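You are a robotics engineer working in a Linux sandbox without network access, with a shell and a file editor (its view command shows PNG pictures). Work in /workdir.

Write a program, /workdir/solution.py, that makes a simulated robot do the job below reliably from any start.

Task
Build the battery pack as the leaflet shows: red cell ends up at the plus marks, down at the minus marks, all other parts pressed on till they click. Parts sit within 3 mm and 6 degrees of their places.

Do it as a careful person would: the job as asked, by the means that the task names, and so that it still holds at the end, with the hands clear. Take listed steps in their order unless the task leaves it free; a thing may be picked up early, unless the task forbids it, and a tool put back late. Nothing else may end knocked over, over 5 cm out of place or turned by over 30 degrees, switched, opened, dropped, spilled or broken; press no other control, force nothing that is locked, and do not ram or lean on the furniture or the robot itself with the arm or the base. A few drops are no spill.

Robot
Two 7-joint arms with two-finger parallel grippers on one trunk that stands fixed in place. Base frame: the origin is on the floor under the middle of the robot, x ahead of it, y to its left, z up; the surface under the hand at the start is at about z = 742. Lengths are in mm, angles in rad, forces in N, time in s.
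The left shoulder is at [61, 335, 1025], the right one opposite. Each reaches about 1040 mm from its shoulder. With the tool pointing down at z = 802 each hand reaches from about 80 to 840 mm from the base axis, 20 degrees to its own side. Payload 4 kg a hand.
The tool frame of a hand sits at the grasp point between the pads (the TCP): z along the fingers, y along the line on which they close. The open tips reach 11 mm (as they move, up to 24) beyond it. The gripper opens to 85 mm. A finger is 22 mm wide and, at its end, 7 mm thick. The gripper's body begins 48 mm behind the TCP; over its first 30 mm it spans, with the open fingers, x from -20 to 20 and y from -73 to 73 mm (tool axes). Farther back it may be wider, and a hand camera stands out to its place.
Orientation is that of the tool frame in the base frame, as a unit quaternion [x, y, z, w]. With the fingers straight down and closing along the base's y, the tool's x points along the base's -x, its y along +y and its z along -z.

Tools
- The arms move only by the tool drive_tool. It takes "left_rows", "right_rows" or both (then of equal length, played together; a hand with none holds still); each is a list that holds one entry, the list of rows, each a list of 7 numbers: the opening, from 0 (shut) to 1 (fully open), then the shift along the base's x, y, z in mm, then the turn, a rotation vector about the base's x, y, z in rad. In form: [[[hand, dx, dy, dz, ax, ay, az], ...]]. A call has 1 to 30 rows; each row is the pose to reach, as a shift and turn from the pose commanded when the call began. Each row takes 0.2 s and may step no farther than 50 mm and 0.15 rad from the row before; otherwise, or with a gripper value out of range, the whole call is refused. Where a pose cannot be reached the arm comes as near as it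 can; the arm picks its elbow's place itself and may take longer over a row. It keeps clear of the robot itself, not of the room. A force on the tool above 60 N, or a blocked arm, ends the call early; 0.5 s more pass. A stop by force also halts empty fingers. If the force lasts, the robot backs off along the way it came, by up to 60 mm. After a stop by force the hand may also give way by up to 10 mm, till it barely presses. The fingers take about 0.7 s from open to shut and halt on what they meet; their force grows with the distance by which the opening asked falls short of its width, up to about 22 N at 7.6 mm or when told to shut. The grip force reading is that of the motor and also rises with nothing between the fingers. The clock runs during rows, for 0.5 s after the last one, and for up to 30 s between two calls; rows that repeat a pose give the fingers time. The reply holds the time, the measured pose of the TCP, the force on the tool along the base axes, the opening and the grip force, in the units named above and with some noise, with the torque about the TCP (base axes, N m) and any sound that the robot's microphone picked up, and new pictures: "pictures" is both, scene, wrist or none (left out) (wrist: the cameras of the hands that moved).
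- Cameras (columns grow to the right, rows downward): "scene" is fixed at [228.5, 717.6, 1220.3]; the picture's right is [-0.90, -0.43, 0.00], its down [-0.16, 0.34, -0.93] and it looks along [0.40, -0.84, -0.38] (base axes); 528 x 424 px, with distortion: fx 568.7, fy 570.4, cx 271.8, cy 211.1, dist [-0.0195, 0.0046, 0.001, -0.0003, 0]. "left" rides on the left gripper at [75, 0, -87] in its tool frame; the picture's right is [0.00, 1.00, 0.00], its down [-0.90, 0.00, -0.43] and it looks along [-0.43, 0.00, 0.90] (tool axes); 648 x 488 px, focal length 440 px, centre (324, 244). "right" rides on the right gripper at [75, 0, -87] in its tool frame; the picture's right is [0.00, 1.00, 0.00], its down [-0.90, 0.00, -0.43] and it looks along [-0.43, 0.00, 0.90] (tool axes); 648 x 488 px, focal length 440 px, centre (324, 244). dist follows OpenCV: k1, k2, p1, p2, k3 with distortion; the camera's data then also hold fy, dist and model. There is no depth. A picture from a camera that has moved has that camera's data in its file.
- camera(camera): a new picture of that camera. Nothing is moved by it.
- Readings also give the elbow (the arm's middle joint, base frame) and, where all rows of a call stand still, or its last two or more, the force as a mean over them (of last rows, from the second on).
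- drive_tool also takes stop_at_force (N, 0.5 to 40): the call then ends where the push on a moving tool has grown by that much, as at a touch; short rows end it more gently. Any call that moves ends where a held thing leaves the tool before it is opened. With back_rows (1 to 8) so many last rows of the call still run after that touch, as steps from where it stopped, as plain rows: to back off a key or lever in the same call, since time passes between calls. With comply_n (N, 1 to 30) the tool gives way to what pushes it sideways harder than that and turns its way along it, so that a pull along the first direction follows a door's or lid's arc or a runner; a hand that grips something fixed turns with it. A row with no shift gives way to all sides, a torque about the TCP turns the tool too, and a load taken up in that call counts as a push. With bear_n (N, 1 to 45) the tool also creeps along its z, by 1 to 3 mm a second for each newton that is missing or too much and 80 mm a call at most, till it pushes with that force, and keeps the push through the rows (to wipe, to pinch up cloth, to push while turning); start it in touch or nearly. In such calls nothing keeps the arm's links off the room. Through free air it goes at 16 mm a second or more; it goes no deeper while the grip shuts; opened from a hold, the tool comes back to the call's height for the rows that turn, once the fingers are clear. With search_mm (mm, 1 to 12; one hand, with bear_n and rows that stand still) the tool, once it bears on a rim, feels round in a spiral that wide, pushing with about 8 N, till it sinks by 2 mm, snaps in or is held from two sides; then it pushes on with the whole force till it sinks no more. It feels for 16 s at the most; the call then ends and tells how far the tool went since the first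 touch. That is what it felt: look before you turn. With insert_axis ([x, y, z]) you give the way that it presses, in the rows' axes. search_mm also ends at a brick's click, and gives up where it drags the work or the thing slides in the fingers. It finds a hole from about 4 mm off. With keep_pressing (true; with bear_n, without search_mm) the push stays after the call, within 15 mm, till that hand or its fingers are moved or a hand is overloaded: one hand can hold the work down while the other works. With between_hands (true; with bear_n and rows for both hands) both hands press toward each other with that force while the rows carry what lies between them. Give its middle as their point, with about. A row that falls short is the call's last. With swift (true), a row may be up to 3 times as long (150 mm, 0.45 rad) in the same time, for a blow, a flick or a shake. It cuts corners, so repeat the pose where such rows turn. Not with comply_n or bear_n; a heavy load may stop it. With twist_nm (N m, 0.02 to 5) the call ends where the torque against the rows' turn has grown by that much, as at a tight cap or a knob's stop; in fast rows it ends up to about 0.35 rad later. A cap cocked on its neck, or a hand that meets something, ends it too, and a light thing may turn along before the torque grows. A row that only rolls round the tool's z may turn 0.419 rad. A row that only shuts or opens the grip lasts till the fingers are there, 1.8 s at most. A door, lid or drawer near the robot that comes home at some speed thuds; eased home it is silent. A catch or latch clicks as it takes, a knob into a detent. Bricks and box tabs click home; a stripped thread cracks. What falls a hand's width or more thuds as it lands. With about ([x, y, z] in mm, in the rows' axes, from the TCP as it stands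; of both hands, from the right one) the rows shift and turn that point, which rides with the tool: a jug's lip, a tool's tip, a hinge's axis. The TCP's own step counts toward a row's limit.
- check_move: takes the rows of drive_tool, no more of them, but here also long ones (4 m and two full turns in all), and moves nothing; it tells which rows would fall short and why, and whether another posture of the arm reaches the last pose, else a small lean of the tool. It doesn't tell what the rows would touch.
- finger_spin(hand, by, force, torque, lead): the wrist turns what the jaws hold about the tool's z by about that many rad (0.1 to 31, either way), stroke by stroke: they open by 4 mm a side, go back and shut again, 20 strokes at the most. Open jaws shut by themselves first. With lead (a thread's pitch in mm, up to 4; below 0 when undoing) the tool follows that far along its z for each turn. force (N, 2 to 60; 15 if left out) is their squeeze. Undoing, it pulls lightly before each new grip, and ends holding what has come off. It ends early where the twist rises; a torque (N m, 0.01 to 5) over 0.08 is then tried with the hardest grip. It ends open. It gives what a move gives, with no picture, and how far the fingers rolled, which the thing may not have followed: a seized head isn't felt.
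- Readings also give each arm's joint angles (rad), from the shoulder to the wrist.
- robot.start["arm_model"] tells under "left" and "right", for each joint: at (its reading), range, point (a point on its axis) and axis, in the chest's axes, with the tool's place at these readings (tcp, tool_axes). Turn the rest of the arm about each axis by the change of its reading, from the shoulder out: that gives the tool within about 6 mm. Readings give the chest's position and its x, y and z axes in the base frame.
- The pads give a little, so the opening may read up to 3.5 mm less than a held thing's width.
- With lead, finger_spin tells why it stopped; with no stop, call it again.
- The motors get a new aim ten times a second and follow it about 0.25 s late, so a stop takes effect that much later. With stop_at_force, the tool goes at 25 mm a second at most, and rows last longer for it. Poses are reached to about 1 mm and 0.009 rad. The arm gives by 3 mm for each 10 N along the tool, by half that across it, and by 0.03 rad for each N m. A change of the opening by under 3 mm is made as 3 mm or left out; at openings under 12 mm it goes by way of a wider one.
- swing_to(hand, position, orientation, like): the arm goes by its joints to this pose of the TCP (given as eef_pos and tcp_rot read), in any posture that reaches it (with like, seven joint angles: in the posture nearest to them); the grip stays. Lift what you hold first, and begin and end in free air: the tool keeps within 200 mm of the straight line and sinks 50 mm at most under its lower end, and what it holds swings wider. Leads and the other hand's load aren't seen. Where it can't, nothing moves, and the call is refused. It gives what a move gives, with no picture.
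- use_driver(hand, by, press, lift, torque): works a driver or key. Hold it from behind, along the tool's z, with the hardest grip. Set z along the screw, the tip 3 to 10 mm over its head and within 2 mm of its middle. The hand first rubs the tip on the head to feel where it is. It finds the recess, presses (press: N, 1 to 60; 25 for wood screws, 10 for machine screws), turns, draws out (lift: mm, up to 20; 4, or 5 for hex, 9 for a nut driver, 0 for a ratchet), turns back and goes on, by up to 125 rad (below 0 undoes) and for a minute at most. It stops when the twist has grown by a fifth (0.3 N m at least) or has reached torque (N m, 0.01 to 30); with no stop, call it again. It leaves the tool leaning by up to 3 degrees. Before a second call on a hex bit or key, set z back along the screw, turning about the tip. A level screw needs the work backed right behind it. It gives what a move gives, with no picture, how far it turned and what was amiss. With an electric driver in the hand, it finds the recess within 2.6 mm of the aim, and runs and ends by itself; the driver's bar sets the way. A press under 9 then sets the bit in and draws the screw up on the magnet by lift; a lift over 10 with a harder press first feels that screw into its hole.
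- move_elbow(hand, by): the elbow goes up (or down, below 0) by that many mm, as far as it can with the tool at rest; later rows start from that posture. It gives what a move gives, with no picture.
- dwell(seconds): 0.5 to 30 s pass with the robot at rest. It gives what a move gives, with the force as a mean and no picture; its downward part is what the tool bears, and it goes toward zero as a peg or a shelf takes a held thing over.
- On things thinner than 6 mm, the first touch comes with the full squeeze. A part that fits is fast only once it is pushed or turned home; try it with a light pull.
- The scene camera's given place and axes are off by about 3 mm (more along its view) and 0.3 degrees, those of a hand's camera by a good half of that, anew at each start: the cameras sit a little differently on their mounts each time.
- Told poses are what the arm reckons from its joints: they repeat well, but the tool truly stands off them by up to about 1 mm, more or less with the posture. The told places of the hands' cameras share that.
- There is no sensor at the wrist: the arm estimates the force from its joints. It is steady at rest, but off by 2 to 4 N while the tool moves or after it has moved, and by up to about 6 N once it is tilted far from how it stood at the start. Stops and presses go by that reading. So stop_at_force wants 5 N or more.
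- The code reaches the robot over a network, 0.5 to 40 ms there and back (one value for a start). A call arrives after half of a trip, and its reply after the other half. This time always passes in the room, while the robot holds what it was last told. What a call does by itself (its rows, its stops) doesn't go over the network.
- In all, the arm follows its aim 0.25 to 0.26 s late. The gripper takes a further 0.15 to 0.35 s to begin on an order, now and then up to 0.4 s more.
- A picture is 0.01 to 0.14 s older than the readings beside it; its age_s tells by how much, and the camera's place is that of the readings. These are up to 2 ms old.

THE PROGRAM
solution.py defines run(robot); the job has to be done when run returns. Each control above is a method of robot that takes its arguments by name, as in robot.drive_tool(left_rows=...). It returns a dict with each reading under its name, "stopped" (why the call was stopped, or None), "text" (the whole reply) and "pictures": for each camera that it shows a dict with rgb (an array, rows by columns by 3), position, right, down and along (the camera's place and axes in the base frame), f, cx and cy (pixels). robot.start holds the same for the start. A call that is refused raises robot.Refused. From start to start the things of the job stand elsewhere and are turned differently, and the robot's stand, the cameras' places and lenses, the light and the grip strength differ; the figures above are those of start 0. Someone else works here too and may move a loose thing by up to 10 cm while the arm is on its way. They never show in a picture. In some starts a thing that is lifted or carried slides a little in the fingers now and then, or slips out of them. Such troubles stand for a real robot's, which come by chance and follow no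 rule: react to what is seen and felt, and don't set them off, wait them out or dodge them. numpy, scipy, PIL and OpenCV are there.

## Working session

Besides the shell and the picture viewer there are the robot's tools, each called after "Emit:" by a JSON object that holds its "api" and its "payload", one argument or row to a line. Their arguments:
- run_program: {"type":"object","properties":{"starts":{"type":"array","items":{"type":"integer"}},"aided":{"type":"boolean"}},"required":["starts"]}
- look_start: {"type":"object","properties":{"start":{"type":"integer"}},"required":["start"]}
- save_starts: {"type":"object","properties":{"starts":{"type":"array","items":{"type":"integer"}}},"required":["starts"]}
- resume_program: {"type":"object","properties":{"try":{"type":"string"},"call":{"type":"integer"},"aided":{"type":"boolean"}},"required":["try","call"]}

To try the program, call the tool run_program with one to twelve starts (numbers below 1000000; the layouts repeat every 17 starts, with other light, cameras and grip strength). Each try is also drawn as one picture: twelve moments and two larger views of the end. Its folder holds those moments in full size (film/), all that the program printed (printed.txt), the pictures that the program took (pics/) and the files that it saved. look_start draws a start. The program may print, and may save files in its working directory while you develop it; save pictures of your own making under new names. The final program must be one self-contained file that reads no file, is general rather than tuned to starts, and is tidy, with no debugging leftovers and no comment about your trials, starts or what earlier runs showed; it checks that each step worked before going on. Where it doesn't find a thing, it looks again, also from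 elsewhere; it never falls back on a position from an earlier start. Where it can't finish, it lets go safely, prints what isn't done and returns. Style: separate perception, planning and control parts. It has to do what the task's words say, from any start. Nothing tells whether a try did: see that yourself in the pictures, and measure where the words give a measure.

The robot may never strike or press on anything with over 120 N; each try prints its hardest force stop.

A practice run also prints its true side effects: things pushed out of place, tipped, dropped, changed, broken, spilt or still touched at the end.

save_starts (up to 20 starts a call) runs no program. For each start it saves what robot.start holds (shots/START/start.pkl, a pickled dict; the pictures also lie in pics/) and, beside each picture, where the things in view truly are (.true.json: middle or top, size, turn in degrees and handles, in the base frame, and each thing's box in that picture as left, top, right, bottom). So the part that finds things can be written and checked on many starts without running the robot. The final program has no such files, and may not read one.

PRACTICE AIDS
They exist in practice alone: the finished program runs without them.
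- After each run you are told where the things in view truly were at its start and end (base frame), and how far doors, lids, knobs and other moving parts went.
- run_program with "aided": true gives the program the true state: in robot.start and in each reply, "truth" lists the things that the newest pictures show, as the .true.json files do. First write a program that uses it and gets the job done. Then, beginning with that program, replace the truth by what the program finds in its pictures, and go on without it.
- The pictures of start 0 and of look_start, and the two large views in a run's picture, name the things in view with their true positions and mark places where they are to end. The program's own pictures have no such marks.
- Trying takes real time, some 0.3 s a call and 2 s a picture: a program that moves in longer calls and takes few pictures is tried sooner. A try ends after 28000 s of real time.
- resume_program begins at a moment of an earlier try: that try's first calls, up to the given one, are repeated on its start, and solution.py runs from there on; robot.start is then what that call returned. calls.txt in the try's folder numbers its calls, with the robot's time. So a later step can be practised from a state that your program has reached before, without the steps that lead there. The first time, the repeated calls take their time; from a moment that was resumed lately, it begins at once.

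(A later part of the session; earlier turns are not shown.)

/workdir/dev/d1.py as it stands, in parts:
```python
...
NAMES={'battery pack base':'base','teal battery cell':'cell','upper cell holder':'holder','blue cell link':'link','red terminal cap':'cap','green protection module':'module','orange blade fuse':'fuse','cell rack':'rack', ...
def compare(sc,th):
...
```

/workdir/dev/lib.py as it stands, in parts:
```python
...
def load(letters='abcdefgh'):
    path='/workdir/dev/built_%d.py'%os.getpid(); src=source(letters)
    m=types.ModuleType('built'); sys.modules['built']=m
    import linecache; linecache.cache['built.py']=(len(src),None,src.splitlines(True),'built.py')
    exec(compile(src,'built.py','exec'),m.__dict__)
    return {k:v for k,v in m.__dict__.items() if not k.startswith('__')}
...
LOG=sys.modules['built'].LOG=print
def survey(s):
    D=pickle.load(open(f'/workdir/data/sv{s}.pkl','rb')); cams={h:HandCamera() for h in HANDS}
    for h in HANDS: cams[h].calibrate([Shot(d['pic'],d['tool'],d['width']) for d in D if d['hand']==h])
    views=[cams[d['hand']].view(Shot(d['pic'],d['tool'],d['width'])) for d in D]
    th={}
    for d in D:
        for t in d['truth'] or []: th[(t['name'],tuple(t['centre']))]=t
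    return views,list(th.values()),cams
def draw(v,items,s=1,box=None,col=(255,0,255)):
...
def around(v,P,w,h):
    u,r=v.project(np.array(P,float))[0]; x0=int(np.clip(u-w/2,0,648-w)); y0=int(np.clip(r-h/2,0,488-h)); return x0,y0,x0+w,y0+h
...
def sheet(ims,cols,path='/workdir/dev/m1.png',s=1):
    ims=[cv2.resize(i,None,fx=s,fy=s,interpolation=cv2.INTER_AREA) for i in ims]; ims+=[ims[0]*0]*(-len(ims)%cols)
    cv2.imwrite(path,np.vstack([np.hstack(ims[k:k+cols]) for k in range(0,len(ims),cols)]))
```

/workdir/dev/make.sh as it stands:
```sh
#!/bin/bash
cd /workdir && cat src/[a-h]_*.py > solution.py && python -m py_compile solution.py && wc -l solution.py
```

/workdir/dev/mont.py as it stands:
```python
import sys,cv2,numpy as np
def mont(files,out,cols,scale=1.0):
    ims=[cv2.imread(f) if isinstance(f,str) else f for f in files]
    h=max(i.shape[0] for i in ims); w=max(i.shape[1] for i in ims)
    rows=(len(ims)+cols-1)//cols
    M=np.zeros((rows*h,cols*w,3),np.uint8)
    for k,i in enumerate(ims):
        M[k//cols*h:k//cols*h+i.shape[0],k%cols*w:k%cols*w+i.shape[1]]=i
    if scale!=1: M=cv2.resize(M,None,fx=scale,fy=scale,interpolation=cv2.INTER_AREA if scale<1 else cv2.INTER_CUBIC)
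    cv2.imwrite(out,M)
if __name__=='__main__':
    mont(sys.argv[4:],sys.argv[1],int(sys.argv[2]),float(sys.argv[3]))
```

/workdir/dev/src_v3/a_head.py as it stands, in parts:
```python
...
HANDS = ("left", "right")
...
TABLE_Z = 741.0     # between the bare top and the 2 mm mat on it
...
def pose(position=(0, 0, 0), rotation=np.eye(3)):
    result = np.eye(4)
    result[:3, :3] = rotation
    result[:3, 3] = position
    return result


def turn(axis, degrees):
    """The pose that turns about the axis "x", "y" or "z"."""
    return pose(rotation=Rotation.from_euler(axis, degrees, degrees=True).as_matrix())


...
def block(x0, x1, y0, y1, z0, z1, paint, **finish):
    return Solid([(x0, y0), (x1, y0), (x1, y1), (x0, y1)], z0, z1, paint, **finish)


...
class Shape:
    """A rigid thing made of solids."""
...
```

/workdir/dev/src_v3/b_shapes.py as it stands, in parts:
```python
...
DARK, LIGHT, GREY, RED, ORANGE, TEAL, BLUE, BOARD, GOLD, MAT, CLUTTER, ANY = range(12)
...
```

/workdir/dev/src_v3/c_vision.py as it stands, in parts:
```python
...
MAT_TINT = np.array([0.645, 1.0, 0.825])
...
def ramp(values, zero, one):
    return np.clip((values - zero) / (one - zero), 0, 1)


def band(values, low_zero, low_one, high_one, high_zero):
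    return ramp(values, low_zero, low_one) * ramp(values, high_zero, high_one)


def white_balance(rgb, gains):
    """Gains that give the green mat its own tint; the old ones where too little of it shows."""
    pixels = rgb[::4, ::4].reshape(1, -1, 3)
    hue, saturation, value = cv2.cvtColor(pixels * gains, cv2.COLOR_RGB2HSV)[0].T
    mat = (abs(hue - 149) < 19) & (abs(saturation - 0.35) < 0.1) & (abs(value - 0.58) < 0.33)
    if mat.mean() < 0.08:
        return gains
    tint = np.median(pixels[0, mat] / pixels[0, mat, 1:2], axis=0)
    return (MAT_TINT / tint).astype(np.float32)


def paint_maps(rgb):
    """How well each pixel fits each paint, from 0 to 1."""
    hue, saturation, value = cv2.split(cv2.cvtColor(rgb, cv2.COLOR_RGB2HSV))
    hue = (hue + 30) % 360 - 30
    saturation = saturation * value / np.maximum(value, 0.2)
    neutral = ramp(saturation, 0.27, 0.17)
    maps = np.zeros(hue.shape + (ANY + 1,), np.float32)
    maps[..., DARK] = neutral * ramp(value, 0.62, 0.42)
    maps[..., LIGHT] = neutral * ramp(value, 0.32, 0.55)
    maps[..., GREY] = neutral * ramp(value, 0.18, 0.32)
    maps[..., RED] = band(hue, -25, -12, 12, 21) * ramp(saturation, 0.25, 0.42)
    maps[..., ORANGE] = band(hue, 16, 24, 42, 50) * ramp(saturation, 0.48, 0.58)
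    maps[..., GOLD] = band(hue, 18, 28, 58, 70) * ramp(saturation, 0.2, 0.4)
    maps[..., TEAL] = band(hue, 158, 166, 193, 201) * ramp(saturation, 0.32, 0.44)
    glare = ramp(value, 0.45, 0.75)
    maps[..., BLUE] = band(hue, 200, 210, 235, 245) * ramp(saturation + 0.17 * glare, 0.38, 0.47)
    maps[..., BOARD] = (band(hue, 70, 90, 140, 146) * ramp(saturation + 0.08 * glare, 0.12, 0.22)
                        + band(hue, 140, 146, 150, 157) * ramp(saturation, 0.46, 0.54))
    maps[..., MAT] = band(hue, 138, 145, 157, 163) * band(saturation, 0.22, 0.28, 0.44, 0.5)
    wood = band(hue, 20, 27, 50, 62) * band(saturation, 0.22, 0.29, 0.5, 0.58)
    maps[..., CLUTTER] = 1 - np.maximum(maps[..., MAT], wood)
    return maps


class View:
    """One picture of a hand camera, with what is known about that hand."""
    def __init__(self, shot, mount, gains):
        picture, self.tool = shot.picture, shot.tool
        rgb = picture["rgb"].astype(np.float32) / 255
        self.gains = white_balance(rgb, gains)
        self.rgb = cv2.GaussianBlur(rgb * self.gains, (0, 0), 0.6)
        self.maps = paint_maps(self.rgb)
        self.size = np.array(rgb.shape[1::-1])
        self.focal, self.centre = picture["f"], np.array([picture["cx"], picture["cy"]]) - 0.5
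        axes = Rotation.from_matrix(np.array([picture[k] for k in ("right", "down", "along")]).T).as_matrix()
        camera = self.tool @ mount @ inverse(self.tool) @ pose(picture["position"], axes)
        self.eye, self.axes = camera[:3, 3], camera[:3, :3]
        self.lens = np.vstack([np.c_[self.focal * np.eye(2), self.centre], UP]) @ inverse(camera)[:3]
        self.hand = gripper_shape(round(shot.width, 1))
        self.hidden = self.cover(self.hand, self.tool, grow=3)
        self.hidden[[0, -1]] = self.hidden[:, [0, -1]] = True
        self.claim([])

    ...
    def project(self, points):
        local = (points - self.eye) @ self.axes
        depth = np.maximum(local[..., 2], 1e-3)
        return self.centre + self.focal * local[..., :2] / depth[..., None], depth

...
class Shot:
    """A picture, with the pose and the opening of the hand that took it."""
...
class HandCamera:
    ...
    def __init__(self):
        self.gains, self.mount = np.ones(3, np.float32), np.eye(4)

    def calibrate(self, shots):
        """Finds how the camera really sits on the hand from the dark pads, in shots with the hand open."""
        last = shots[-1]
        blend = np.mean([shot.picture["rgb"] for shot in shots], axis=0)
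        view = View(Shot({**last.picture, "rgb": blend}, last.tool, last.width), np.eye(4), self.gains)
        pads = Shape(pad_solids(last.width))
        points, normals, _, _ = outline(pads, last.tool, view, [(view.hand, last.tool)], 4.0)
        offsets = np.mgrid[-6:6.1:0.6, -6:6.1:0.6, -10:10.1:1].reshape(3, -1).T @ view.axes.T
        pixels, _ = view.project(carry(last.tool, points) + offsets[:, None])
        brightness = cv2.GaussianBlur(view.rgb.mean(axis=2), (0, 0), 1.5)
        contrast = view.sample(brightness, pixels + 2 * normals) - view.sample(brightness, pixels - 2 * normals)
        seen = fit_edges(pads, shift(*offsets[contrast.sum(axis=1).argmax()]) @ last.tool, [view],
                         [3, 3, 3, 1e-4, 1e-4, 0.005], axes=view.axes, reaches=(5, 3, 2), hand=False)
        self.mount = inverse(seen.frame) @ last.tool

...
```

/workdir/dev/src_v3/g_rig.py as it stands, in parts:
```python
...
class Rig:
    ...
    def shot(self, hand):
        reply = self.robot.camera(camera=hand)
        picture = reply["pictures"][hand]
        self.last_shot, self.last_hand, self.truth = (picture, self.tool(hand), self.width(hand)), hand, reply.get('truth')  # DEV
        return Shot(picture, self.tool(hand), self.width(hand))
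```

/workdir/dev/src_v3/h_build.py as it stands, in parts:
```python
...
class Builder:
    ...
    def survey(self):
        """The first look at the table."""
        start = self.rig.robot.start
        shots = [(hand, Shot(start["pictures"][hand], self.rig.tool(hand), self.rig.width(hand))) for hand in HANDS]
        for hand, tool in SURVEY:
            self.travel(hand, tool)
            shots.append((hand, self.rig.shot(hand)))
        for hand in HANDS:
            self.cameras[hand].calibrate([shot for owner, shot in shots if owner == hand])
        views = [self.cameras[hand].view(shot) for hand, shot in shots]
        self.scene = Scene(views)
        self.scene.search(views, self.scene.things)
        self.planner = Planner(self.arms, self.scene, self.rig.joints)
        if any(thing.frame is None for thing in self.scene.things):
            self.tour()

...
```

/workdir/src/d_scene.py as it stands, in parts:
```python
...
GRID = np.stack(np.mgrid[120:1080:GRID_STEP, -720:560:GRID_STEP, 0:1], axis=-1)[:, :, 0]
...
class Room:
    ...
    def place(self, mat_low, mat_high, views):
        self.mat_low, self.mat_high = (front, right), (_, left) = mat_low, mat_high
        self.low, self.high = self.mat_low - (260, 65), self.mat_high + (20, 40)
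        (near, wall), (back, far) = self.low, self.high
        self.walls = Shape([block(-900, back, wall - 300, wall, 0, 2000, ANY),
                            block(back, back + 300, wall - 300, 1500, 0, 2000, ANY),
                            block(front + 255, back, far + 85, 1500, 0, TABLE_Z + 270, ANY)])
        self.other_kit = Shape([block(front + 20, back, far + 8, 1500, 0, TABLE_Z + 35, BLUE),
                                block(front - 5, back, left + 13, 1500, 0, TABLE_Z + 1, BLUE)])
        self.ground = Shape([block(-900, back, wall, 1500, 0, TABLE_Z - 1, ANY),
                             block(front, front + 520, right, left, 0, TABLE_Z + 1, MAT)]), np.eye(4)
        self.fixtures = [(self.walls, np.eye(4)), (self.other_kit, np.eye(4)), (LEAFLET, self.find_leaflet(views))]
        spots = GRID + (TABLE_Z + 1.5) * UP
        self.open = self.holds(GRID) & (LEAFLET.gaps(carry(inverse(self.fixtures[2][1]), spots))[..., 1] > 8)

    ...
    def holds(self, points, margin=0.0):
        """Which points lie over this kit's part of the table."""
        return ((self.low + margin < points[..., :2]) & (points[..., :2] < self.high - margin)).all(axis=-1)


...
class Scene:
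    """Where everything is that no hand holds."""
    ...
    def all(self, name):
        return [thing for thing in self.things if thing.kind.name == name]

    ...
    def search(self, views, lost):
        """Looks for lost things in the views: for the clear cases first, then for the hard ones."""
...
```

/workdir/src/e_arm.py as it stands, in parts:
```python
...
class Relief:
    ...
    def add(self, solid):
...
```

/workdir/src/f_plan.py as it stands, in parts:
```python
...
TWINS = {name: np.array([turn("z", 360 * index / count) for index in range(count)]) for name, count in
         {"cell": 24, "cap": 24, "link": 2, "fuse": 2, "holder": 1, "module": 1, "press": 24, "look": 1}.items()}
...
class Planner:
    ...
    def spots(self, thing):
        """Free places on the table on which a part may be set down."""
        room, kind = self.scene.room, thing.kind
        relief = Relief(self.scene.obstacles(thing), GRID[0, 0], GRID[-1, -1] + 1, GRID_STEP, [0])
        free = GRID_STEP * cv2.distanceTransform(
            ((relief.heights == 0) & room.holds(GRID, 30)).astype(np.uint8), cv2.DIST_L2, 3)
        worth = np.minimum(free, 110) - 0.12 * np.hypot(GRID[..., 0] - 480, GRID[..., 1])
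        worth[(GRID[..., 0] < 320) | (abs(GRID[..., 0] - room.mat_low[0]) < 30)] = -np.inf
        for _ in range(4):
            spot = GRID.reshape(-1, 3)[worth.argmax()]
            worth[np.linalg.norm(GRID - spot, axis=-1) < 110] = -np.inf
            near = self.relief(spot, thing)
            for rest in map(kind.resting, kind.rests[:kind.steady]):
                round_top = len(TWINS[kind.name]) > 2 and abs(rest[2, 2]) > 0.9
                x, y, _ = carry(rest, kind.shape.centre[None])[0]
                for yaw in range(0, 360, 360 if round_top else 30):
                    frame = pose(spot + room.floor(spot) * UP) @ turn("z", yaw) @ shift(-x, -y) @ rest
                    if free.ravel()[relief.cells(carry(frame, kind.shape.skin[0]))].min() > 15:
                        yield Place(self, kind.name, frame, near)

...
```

```bash
cd /workdir; python - <<'E'
def sub(f,a,b):
    s=open(f).read(); assert s.count(a)==1,(f,a,s.count(a)); open(f,'w').write(s.replace(a,b))
s=open('src/c_vision.py').read()
a=s.index('def white_balance'); b=s.index('def paint_maps')
s=s[:a]+'''def white_balance(rgb, gains, cast=0.2):
    """Gains that give the green mat its own tint; the old ones where too little of it shows.
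    The old ones may leave a warm or a cool cast of up to `cast`."""
    pixels = cv2.resize(rgb, None, fx=0.25, fy=0.25, interpolation=cv2.INTER_AREA).reshape(-1, 3) + 1.0
    needed = MAT_TINT * pixels[:, 1:2] / pixels
    red, _, blue = np.log(needed / gains).T
    mat = (abs(red + blue) < 0.2) & (abs(red - blue) < cast) & (65 < pixels[:, 1]) & (pixels[:, 1] < 235)
    return np.median(needed[mat], axis=0) if mat.mean() > 0.08 else gains


'''+s[b:]
open('src/c_vision.py','w').write(s)
sub('src/c_vision.py','''        rgb = picture["rgb"].astype(np.float32) / 255
        self.gains = white_balance(rgb, gains)
        self.rgb = cv2.GaussianBlur(rgb * self.gains, (0, 0), 0.6)
''','''        self.gains = white_balance(picture["rgb"], gains)
        rgb = np.minimum(picture["rgb"] / 255 * self.gains, self.gains.min())
        self.rgb = cv2.GaussianBlur(rgb.astype(np.float32), (0, 0), 0.6)
''')
sub('src/c_vision.py','np.ones(3, np.float32), np.eye(4)','np.ones(3), np.eye(4)')
sub('src/c_vision.py','''        """Finds how the camera really sits on the hand from the dark pads, in shots with the hand open."""
        last = shots[-1]
        blend = np.mean([shot.picture["rgb"] for shot in shots], axis=0)
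        view = View(Shot({**last.picture, "rgb": blend}, last.tool, last.width), np.eye(4), self.gains)
''','''        """From shots with the hand open: the camera's colour cast, and, by the dark pads, how it really sits."""
        last, pictures = shots[-1], [shot.picture["rgb"] for shot in shots]
        self.gains = white_balance(np.vstack(pictures), self.gains, cast=0.8)
        view = View(Shot({**last.picture, "rgb": np.mean(pictures, axis=0)}, last.tool, last.width),
                    np.eye(4), self.gains)
''')
sub('src/h_build.py','''        for hand in HANDS:
            self.cameras[hand].calibrate(''','''        __import__('pickle').dump([dict(hand=h, pic=s.picture, tool=s.tool, width=s.width, truth=t) for (h, s), t in zip(shots, [start.get('truth')] * 2 + self.rig.truths)], open('survey.pkl', 'wb'))  # DEV
        for hand in HANDS:
            self.cameras[hand].calibrate(''')
sub('src/g_rig.py','''        return Shot(picture''','''        self.truths = getattr(self, 'truths', []) + [self.truth]  # DEV
        return Shot(picture''')
sub('dev/lib.py','''def survey(s):
    D=pickle.load(open(f'/workdir/data/sv{s}.pkl','rb')); cams''','''def survey(s,spoil=None):
    D=pickle.load(open(f'/workdir/data/sv{s}.pkl','rb'))
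    if spoil:
        for d in D: d['pic']['rgb']=spoil(d['pic']['rgb'],d['hand'])
    cams''')
E
cat > dev/d6.py <<'E'
"""scene check under made-up camera faults: python dev/d6.py seed layouts"""
from lib import *
from d1 import compare
sys.modules['built'].LOG=lambda *a:None
seed=int(sys.argv[1])
for s in map(int,sys.argv[2:]):
    r=np.random.default_rng(seed*1000+s)
    P={h:dict(warm=r.uniform(-.35,.35),gain=np.exp(r.uniform(-.3,.25)),blur=r.uniform(0,1.3),noise=r.uniform(0,4)) for h in HANDS}
    def spoil(rgb,h):
        p=P[h]; x=rgb*np.exp([p['warm']*.55,0,-p['warm']*.45])*p['gain']; x=np.where(rgb>250,255,x)
        x=cv2.GaussianBlur(x,(0,0),p['blur']+.01)+p['noise']*r.standard_normal(x.shape)
        return x.clip(0,255).astype(np.uint8)
    views,th,cams=survey(s,spoil if seed else None); t0=time.time(); sc=Scene(views); sc.search(views,sc.things)
    lost=[t.kind.name for t in sc.things if t.frame is None]; out=[l for l in compare(sc,th) if not l.startswith('leaflet') or max(map(abs,map(float,l.split('[')[1][:-1].split())))>12]
    print('==',s,sc.room.mat_low,sc.room.mat_high,lost,round(time.time()-t0),(lost or out) and seed and [np.array([*p.values()]) for p in P.values()] or '')
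    for l in out: print('   ',l)
    sys.stdout.flush()
E
export OMP_NUM_THREADS=1 OPENBLAS_NUM_THREADS=1
(python dev/d6.py 1 0 1 2 3 4 5 6 7 8 > /tmp/a.txt 2>&1 & python dev/d6.py 1 9 10 11 12 13 14 15 16 > /tmp/b.txt 2>&1; wait); cat /tmp/a.txt /tmp/b.txt
```

```text
== 0 [ 458. -430.] [978. 278.] [] 8 [array([0.01, 1.03, 0.61, 0.81]), array([0.02, 0.82, 0.37, 3.01])]
    cell [371.0, 68.0, 775.0] err [-1.58  4.95  0.43] tilt 10/0
== 1 [ 458. -430.] [978. 278.] [] 18 [array([0.08, 0.75, 0.24, 3.43]), array([-0.3 ,  0.83,  0.82,  0.39])]
    stand YAW -180
== 2 [ 558. -530.] [1078.  178.] [] 34 [array([-0.08,  0.9 ,  0.97,  1.56]), array([-0.11,  1.01,  0.24,  0.48])]
    stand [773.0, -327.0, 750.0] err [ 2.74 -3.03 -0.07] tilt 0/0
== 3 [ 458. -430.] [978. 278.] [] 13 
== 4 [ 510. -478.] [1030.  230.] ['rack'] 44 [array([-0.35,  0.8 ,  0.18,  1.52]), array([0.08, 1.17, 0.16, 2.24])]
    cell [620.0, 121.0, 781.0] err [ 1.19  1.29 -3.75] tilt 0/0
    cell [660.0, 119.0, 781.0] err [ 1.33  1.15 -3.76] tilt 180/180
    cell [700.0, 117.0, 781.0] err [ 2.25  1.44 -3.75] tilt 0/0
    cell [602.0, 170.0, 781.0] err [ 1.47  0.31 -3.88] tilt 180/180
    cell [642.0, 168.0, 781.0] err [ 1.39  1.29 -3.82] tilt 180/180
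    MISSING rack [641.0, 144.0, 752.0]
== 5 [ 458. -430.] [978. 278.] ['fuse'] 11 [array([-0.29,  1.24,  0.37,  2.55]), array([0.23, 1.27, 0.21, 1.99])]
    MISSING fuse [572.0, -247.0, 748.0]
    stand YAW 180
== 6 [ 458. -430.] [978. 278.] [] 7 
== 7 [ 458. -530.] [978. 178.] [] 5 
== 8 [ 458. -530.] [978. 178.] [] 21 
== 9 [ 458. -430.] [978. 278.] [] 11 [array([-0.31,  0.89,  0.06,  1.13]), array([0.23, 1.04, 0.73, 1.99])]
    stand YAW -180
== 10 [ 458. -430.] [978. 278.] [] 13 [array([-0.28,  0.99,  1.19,  3.93]), array([0.24, 1.12, 0.53, 2.26])]
    fuse [768.0, -308.0, 747.0] err [12.79 -3.2  -0.43] tilt 88/88
    stand YAW -180
== 11 [ 558. -482.] [1078.  226.] [] 7 
== 12 [ 458. -430.] [978. 278.] [] 8 [array([-0.14,  1.14,  0.31,  3.44]), array([-0.  ,  1.07,  0.75,  0.53])]
    fuse [368.0, -123.0, 745.0] err [-0.51 11.98 11.02] tilt 180/88
== 13 [ 558. -426.] [1078.  278.] [] 6 
== 14 [ 510. -478.] [1030.  226.] [] 18 
== 15 [ 458. -530.] [978. 178.] [] 7 [array([-0.1 ,  1.03,  0.83,  0.37]), array([-0.33,  0.8 ,  0.46,  2.78])]
    stand [673.0, -327.0, 750.0] err [ 2.28 -2.91 -0.04] tilt 0/0
== 16 [ 558. -430.] [1078.  278.] [] 8 
```

```bash
cd /workdir; head -c 700 shots/114/pics/000_right.true.json; cat > dev/pc.py <<'E'
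"""how much of each thing's box shows its key paint, over all saved starts; the worst are drawn"""
from lib import *
from d1 import NAMES
import collections
KEY={'cell':TEAL,'link':BLUE,'cap':RED,'module':BOARD,'fuse':ORANGE,'rack':LIGHT,'holder':GREY}
R=collections.defaultdict(list)
for s in sorted(map(int,os.listdir('shots'))):
    st=pickle.load(open(f'shots/{s}/start.pkl','rb'))
    for h in HANDS:
        pic=st['pictures'][h]; g=white_balance(pic['rgb'],np.ones(3),.8)
        if (g==1).all(): continue
        tool=pose(st[h+'_eef_pos'],Rotation.from_quat(st[h+'_tcp_rot']).as_matrix()); v=View(Shot(pic,tool,85.2),np.eye(4),g)
        T=json.load(open(f'shots/{s}/pics/000_{h}.true.json')); T=T if isinstance(T,list) else T['things']
        for t in T:
            k=NAMES.get(t['name'])
            if k not in KEY or not t.get('box'): continue
            x0,y0,x1,y1=map(int,t['box'])
            if min(x0,y0)<3 or x1>644 or y1>484 or v.hidden[y0:y1,x0:x1].any(): continue
            z=v.project(np.array(t['centre']))[1]; m=v.maps[y0:y1,x0:x1,KEY[k]]
            if k=='cell' and t['tilt'] in(0,180) and max(x1-x0,y1-y0)*z/440<45: continue
            b=around(v,t['centre'],70,70); im=(v.rgb[b[1]:b[3],b[0]:b[2],::-1]*255).astype(np.uint8); mm=cv2.cvtColor((v.maps[b[1]:b[3],b[0]:b[2],KEY[k]]*255).astype(np.uint8),8)
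            R[k].append((m.sum()*(z/440)**2,s,h,np.vstack([im,mm])))
rows=[]
for k,r in R.items():
    r.sort(key=lambda x:x[0]); print(k,len(r),np.percentile([x[0] for x in r],[0,3,10,50,90]).round(),['%d%s'%(x[1],x[2][0]) for x in r[:12]])
    if k in('cell','link','cap','module','fuse'): rows.append(np.hstack([x[3] for x in r[:12]]))
cv2.imwrite('dev/m1.png',cv2.resize(np.vstack(rows),None,fx=1.5,fy=1.5))
E
python dev/pc.py
```

```text
{"time_s": 0.0, "things": [{"name": "battery pack base", "centre": [583.0, -56.0, 783.0], "size": [358.0, 68.0, 83.0], "yaw": -95.0, "tilt": 0, "foot_top_z": [742.0, 825.0], "box": [254, 216, 584, 308]}, {"name": "teal battery cell", "centre": [499.0, 89.0, 777.0], "size": [21.0, 21.0, 70.0], "yaw": -45.0, "tilt": 0, "foot_top_z": [742.0, 812.0], "box": [554, 176, 614, 220]}, {"name": "teal battery cell", "centre": [477.0, 191.0, 752.0], "size": [21.0, 21.0, 70.0], "yaw": 91.0, "tilt": 90, "foot_top_z": [738.0, 767.0]}, {"name": "teal battery cell", "centre": [626.0, 172.0, 781.0], "size": [21.0, 21.0, 70.0], "yaw": -88.0, "tilt": 180, "foot_top_z": [746.0, 816.0], "box": [608, 290, 648, 337cell 568 [  26.  105.  315.  616. 1053.] ['178l', '222l', '205l', '188l', '15l', '4r', '111l', '174l', '5l', '143l', '107l', '140l']
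rack 89 [ 6384.  7663.  8145.  9596. 10823.] ['2l', '194l', '168l', '116l', '198l', '215l', '220l', '201l', '232l', '186l', '101l', '149l']
link 400 [ 733.  816.  850.  936. 1047.] ['183l', '204r', '185r', '185r', '215r', '166l', '147r', '5r', '150r', '14r', '202r', '133r']
cap 161 [408. 415. 421. 442. 465.] ['230r', '146r', '132r', '212r', '144r', '122r', '231r', '161r', '190r', '215r', '137r', '211r']
module 131 [ 696. 1049. 1261. 1615. 1740.] ['167r', '172r', '148r', '180l', '235r', '10l', '165r', '199r', '150r', '131r', '233r', '12r']
fuse 150 [ 54. 360. 586. 683. 808.] ['178r', '167r', '184r', '230r', '195r', '216r', '124r', '114r', '210r', '209r', '232r', '158r']
holder 12 [4203. 4217. 4279. 5502. 6212.] ['186l', '237l', '101l', '220l', '152l', '209l', '222r', '176l', '9l', '109l', '166l', '168l']
```

View /workdir/dev/m1.png

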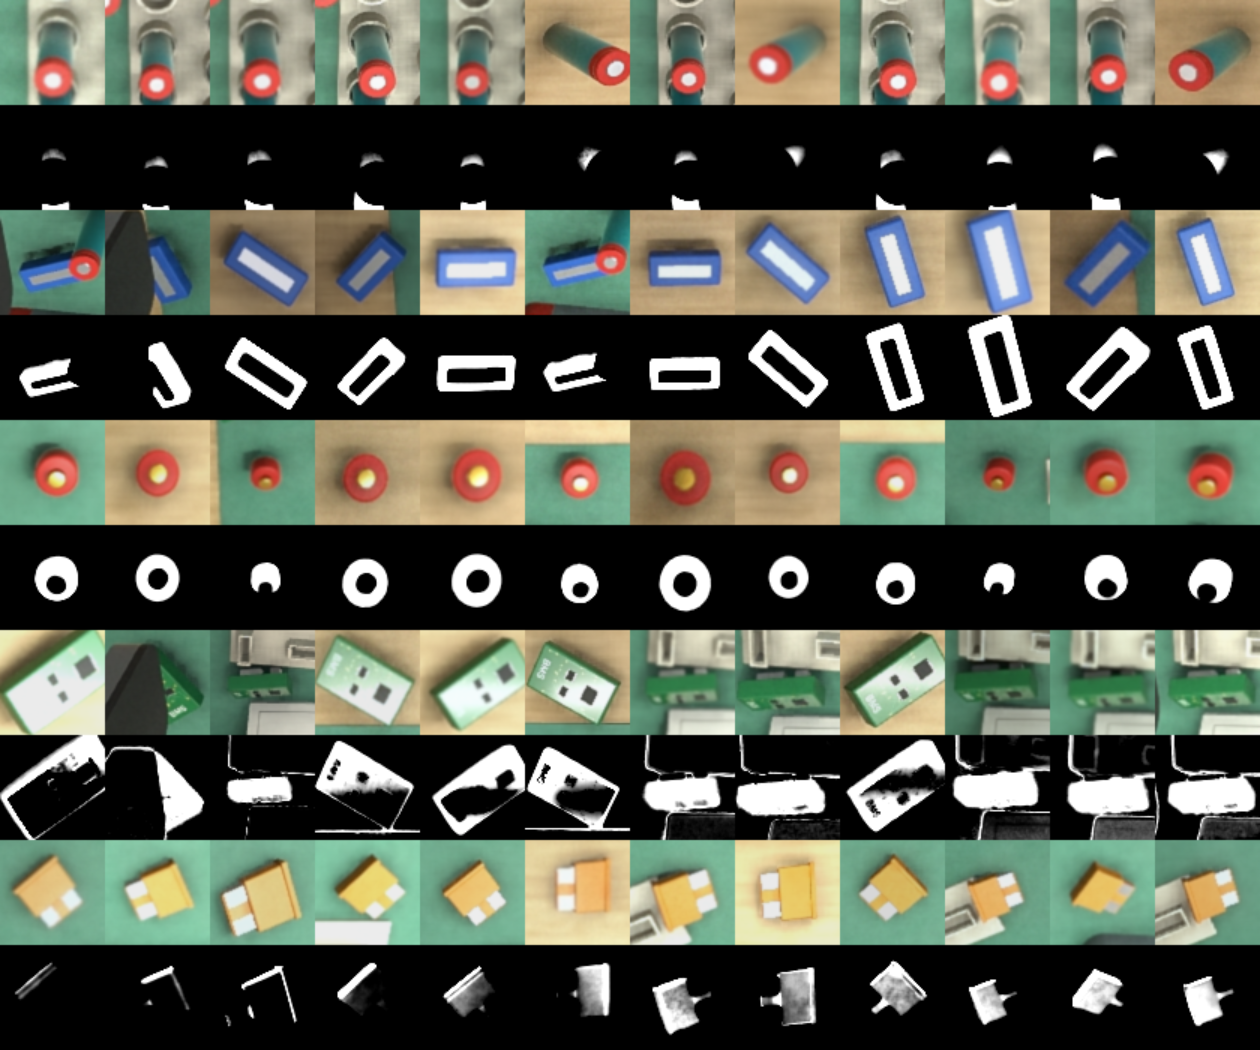

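```bash
cd /workdir; cat > dev/pc2.py <<'E'
from lib import *
F=[];W=[]
for s in sorted(map(int,os.listdir('shots'))):
    st=pickle.load(open(f'shots/{s}/start.pkl','rb'))
    for h in HANDS:
        pic=st['pictures'][h]; g=white_balance(pic['rgb'],np.ones(3),.8)
        if (g==1).all(): continue
        tool=pose(st[h+'_eef_pos'],Rotation.from_quat(st[h+'_tcp_rot']).as_matrix()); v=View(Shot(pic,tool,85.2),np.eye(4),g)
        hsv=cv2.cvtColor(v.rgb,cv2.COLOR_RGB2HSV); free=~v.hidden
        for t in json.load(open(f'shots/{s}/pics/000_{h}.true.json'))['things']:
            if t.get('box'): x0,y0,x1,y1=map(int,t['box']); free[max(y0-3,0):y1+3,max(x0-3,0):x1+3]=False
            if t['name']=='orange blade fuse' and t.get('box'):
                u,r=v.project(np.array(t['centre'])+(0,0,4))[0].round().astype(int)
                if 5<u<640 and 5<r<480 and not v.hidden[r,u]: F.append([s,*np.median(hsv[r-2:r+3,u-2:u+3].reshape(-1,3),0)])
        m=free&(hsv[...,0]>20)&(hsv[...,0]<55)&(hsv[...,1]>.25); m=cv2.erode(m.astype(np.uint8),np.ones((5,5),np.uint8))>0
        p=hsv[m][::20]; W.append(np.c_[np.full(len(p),s),p])
F=np.array(F); W=np.vstack(W); np.savez('data/fw.npz',F=F,W=W)
for lo in np.arange(.3,1,.1):
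    f=F[(F[:,3]>lo)&(F[:,3]<=lo+.1001)]; w=W[(W[:,3]>lo)&(W[:,3]<=lo+.1001)]
    print('V %.1f'%lo,'fuse',len(f),np.percentile(f[:,2],[0,10,50]) if len(f) else '','hue',np.percentile(f[:,1],[0,50,100]) if len(f) else '','| wood',len(w),np.percentile(w[:,2],[50,90,99,99.9]),'hue',np.percentile(w[:,1],[1,50,99]))
print(F[np.argsort(F[:,2])[:10]])
E
python dev/pc2.py
```

```text
V 0.3 fuse 0  hue  | wood 199 [0.42 0.44 0.48 0.86] hue [32.81 36.31 40.46]
V 0.4 fuse 0  hue  | wood 6361 [0.42 0.44 0.6  0.8 ] hue [28.46 36.34 40.92]
V 0.5 fuse 0  hue  | wood 58090 [0.41 0.43 0.56 0.72] hue [30.77 37.62 42.43]
V 0.6 fuse 1 [0.83 0.83 0.83] hue [30.85 30.85 30.85] | wood 170335 [0.39 0.42 0.44 0.67] hue [32.64 38.07 42.04]
V 0.7 fuse 8 [0.71 0.72 0.82] hue [30.46 31.72 35.33] | wood 293920 [0.37 0.4  0.42 0.56] hue [33.45 37.71 42.43]
V 0.8 fuse 50 [0.4  0.62 0.81] hue [29.58 32.97 46.03] | wood 331832 [0.35 0.38 0.4  0.42] hue [34.31 38.03 46.73]
V 0.9 fuse 100 [0.47 0.58 0.72] hue [29.48 34.02 51.4 ] | wood 188746 [0.33 0.35 0.38 0.39] hue [35.4  40.24 51.49]
[[184.    46.03   0.4    0.88]
 [178.    41.07   0.4    0.9 ]
 [167.    51.4    0.47   0.92]
 [195.    40.82   0.5    0.93]
 [216.    35.3    0.5    0.95]
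 [230.    50.01   0.52   0.93]
 [124.    43.62   0.55   0.92]
 [209.    36.59   0.55   0.91]
 [225.    36.47   0.55   0.93]
 [114.    45.67   0.56   0.92]]
```

```bash
cd /workdir; python - <<'E'
def sub(f,a,b):
    s=open(f).read(); assert s.count(a)==1,(f,a,s.count(a)); open(f,'w').write(s.replace(a,b))
sub('src/c_vision.py','band(hue, 16, 24, 42, 50) * ramp(saturation, 0.48, 0.58)','band(hue, 16, 24, 48, 58) * ramp(saturation + 0.1 * ramp(value, 0.6, 0.9), 0.48, 0.58)')
E
export OMP_NUM_THREADS=1 OPENBLAS_NUM_THREADS=1
(python dev/d6.py 0 0 1 2 3 4 5 6 7 8 > /tmp/a.txt 2>&1 & python dev/d6.py 0 9 10 11 12 13 14 15 16 > /tmp/b.txt 2>&1; wait); cat /tmp/a.txt /tmp/b.txt | grep -v 'stand YAW' | cut -c1-110
(python dev/d6.py 1 5 10  > /tmp/a.txt 2>&1 & python dev/d6.py 1 12 0 > /tmp/b.txt 2>&1; wait); cat /tmp/a.txt /tmp/b.txt
cat > dev/rg.py <<'E'
"""how far the parts lie from the mat's edges, over all saved starts"""
from lib import *
from d1 import NAMES
R=[]
for s in sorted(map(int,os.listdir('shots'))):
    room=pickle.load(open(f'data/scene{s%17}.pkl','rb')); seen=set()
    for c in ('left','right','scene'):
        for t in json.load(open(f'shots/{s}/pics/000_{c}.true.json'))['things']:
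            k=NAMES.get(t['name'])
            if k in TWINS and (k,*t['centre']) not in seen:
                seen.add((k,*t['centre'])); p=np.array(t['centre'][:2]); R.append((s,k,t['centre'],t['tilt'],*(room.mat_low-p),*(p-room.mat_high)))
for i,n in enumerate(('front','right','back','left')): print(n,[(r[0],r[1],r[3],int(r[4+i])) for r in sorted(R,key=lambda r:-r[4+i])[:7]])
import collections; print(collections.Counter((r[1],round(r[3]/10)*10) for r in R))
E
python dev/rg.py
```

```text
== 0 [ 458. -430.] [978. 278.] [] 8 
    cell [371.0, 68.0, 775.0] err [-1.51  4.94  0.41] tilt 10/0
== 1 [ 458. -430.] [978. 278.] [] 13 
== 2 [ 558. -530.] [1078.  178.] [] 7 
    stand [773.0, -327.0, 750.0] err [ 2.72 -3.03 -0.07] tilt 0/0
== 3 [ 458. -430.] [978. 278.] [] 17 
== 4 [ 510. -478.] [1030.  230.] [] 42 
== 5 [ 458. -430.] [978. 278.] [] 5 
    fuse [572.0, -247.0, 748.0] err [ 0.51  0.19 -1.41] tilt 88/75
== 6 [ 458. -430.] [978. 278.] [] 6 
== 7 [ 458. -530.] [978. 178.] [] 5 
== 8 [ 458. -530.] [978. 178.] [] 15 
== 9 [ 458. -430.] [978. 278.] [] 11 
== 10 [ 458. -430.] [978. 278.] [] 7 
== 11 [ 558. -482.] [1078.  226.] [] 6 
== 12 [ 458. -430.] [978. 278.] [] 8 
== 13 [ 558. -430.] [1078.  278.] [] 6 
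== 14 [ 510. -478.] [1030.  226.] [] 18 
== 15 [ 458. -530.] [978. 178.] [] 6 
    stand [673.0, -327.0, 750.0] err [ 2.26 -2.91 -0.05] tilt 0/0
== 16 [ 558. -430.] [1078.  278.] [] 8 
== 5 [ 458. -430.] [978. 278.] [] 14 [array([-0.29,  1.24,  0.37,  2.55]), array([0.23, 1.27, 0.21, 1.99])]
    fuse [572.0, -247.0, 748.0] err [  3.74 -10.23   0.1 ] tilt 73/75
    stand YAW 180
== 10 [ 458. -430.] [978. 278.] [] 11 [array([-0.28,  0.99,  1.19,  3.93]), array([0.24, 1.12, 0.53, 2.26])]
    stand YAW -180
== 12 [ 458. -430.] [978. 278.] [] 9 
== 0 [ 458. -430.] [978. 278.] [] 7 [array([0.01, 1.03, 0.61, 0.81]), array([0.02, 0.82, 0.37, 3.01])]
    cell [371.0, 68.0, 775.0] err [-1.58  4.95  0.43] tilt 10/0
front [(7, 'cell', 0, 158), (109, 'cell', 0, 158), (126, 'cell', 0, 158), (143, 'cell', 0, 158), (160, 'cell', 0, 158), (177, 'cell', 0, 158), (194, 'cell', 0, 158)]
right [(15, 'link', 4, 13), (100, 'link', 4, 13), (117, 'link', 4, 13), (134, 'link', 4, 13), (151, 'link', 4, 13), (168, 'link', 4, 13), (185, 'link', 4, 13)]
back [(9, 'module', 0, -145), (111, 'module', 0, -145), (128, 'module', 0, -145), (145, 'module', 0, -145), (162, 'module', 0, -145), (179, 'module', 0, -145), (196, 'module', 0, -145)]
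left [(15, 'cell', 0, 29), (100, 'cell', 0, 29), (117, 'cell', 0, 29), (134, 'cell', 0, 29), (151, 'cell', 0, 29), (168, 'cell', 0, 29), (185, 'cell', 0, 29)]
Counter({('cell', 0): 551, ('cell', 180): 471, ('link', 0): 471, ('holder', 0): 157, ('cap', 0): 157, ('module', 0): 148, ('fuse', 90): 147, ('cell', 90): 65, ('fuse', 80): 9, ('cell', 60): 9, ('module', 30): 9})
```

```bash
cd /workdir; cat > dev/rg2.py <<'E'
from lib import *
from d1 import NAMES
import collections
R=collections.defaultdict(set)
for s in sorted(map(int,os.listdir('shots'))):
    room=pickle.load(open(f'data/scene{s%17}.pkl','rb'))
    T=[t for c in ('left','right','scene') for t in json.load(open(f'shots/{s}/pics/000_{c}.true.json'))['things']]
    if s<17: T+=[t for d in pickle.load(open(f'data/sv{s}.pkl','rb')) for t in d['truth'] or []]
    for t in T:
        if t['name'] not in NAMES:
            h=np.abs(turn('z',t.get('yaw',0))[:2,:2])@t['size'][:2]/2; p=np.array(t['centre'][:2])-(room.mat_low[0],room.mat_high[1])
            R[t['name']].add((*(p-h).round(),*(p+h).round(),t['foot_top_z'][1]))
for k,r in R.items():
    r=np.array([*r]); print(k,len(r),'x',r[:,0].min(),r[:,2].max(),'y',r[:,1].min(),r[:,3].max(),'top',r[:,4].max(),'| near y range',np.percentile(r[r[:,1]<r[:,1].min()+22,1],[0,50,100]))
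E
python dev/rg2.py
```

```text
white spacer bar 6 x 47.0 101.0 y 49.0 203.0 top 766.0 | near y range [49. 51. 53.]
bus tap base 3 x 43.0 135.0 y 244.0 398.0 top 822.0 | near y range [244. 246. 248.]
brown perfboard 2 x 52.0 160.0 y 438.0 496.0 top 771.0 | near y range [438. 439. 440.]
```

```bash
cd /workdir; python - <<'E'
def sub(f,a,b):
    s=open(f).read(); assert s.count(a)==1,(f,a,s.count(a)); open(f,'w').write(s.replace(a,b))
sub('src/d_scene.py','self.mat_high + (20, 40)','self.mat_high + (20, 120)')
sub('src/d_scene.py','(near, wall), (back, far) = self.low, self.high','wall, back = self.low[1], self.high[0]')
sub('src/d_scene.py','far + 85, 1500','left + 125, 1500')
sub('src/d_scene.py','''block(front + 20, back, far + 8, 1500, 0, TABLE_Z + 35, BLUE),
''','''block(front + 35, front + 200, left + 45, 1500, 0, TABLE_Z + 35, BLUE),
                                block(front + 35, back, left + 150, 1500, 0, TABLE_Z + 35, BLUE),
''')
sub('src/d_scene.py','''"""Which points lie over this kit's part of the table."""''','''"""Which points lie over the part of the table that this kit's things can get to."""''')
sub('src/f_plan.py','''        worth[(GRID[..., 0] < 320) | (abs(GRID[..., 0] - room.mat_low[0]) < 30)] = -np.inf
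''','''        worth[(GRID[..., 0] < 320) | (abs(GRID[..., 0] - room.mat_low[0]) < 30) | (GRID[..., 1] > room.mat_high[1] - 30)] = -np.inf
''')
E
cat > dev/k3.py <<'E'
from lib import *
ims=[]
for s in (0,2,7,14):
    views,th,cams=survey(s); sc=Scene(views)
    for v in (views[2],views[3]): ims.append(draw(v,[(Shape([block(sc.room.mat_low[0]+35,sc.room.mat_low[0]+200,sc.room.mat_high[1]+45,sc.room.mat_high[1]+200,742,743,ANY),block(sc.room.mat_low[0]+255,sc.room.mat_low[0]+500,sc.room.mat_high[1]+125,sc.room.mat_high[1]+200,742,743,ANY)]),np.eye(4))]*2))
sheet(ims,4,s=.55)
E
python dev/k3.py; dev/make.sh
```

```text
1950 solution.py
```

View /workdir/dev/m1.png

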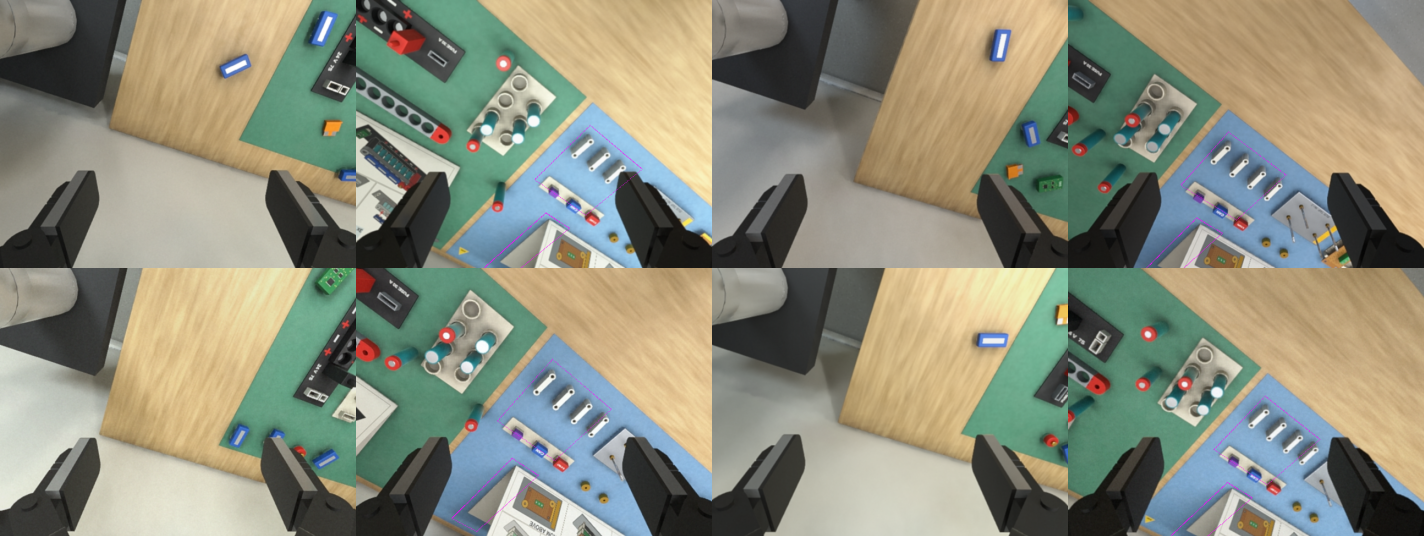

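```bash
cd /workdir; sed -i 's/front + 35, front + 200, left + 45/front + 35, front + 210, left + 45/' src/d_scene.py; dev/make.sh
```

```text
1950 solution.py
```

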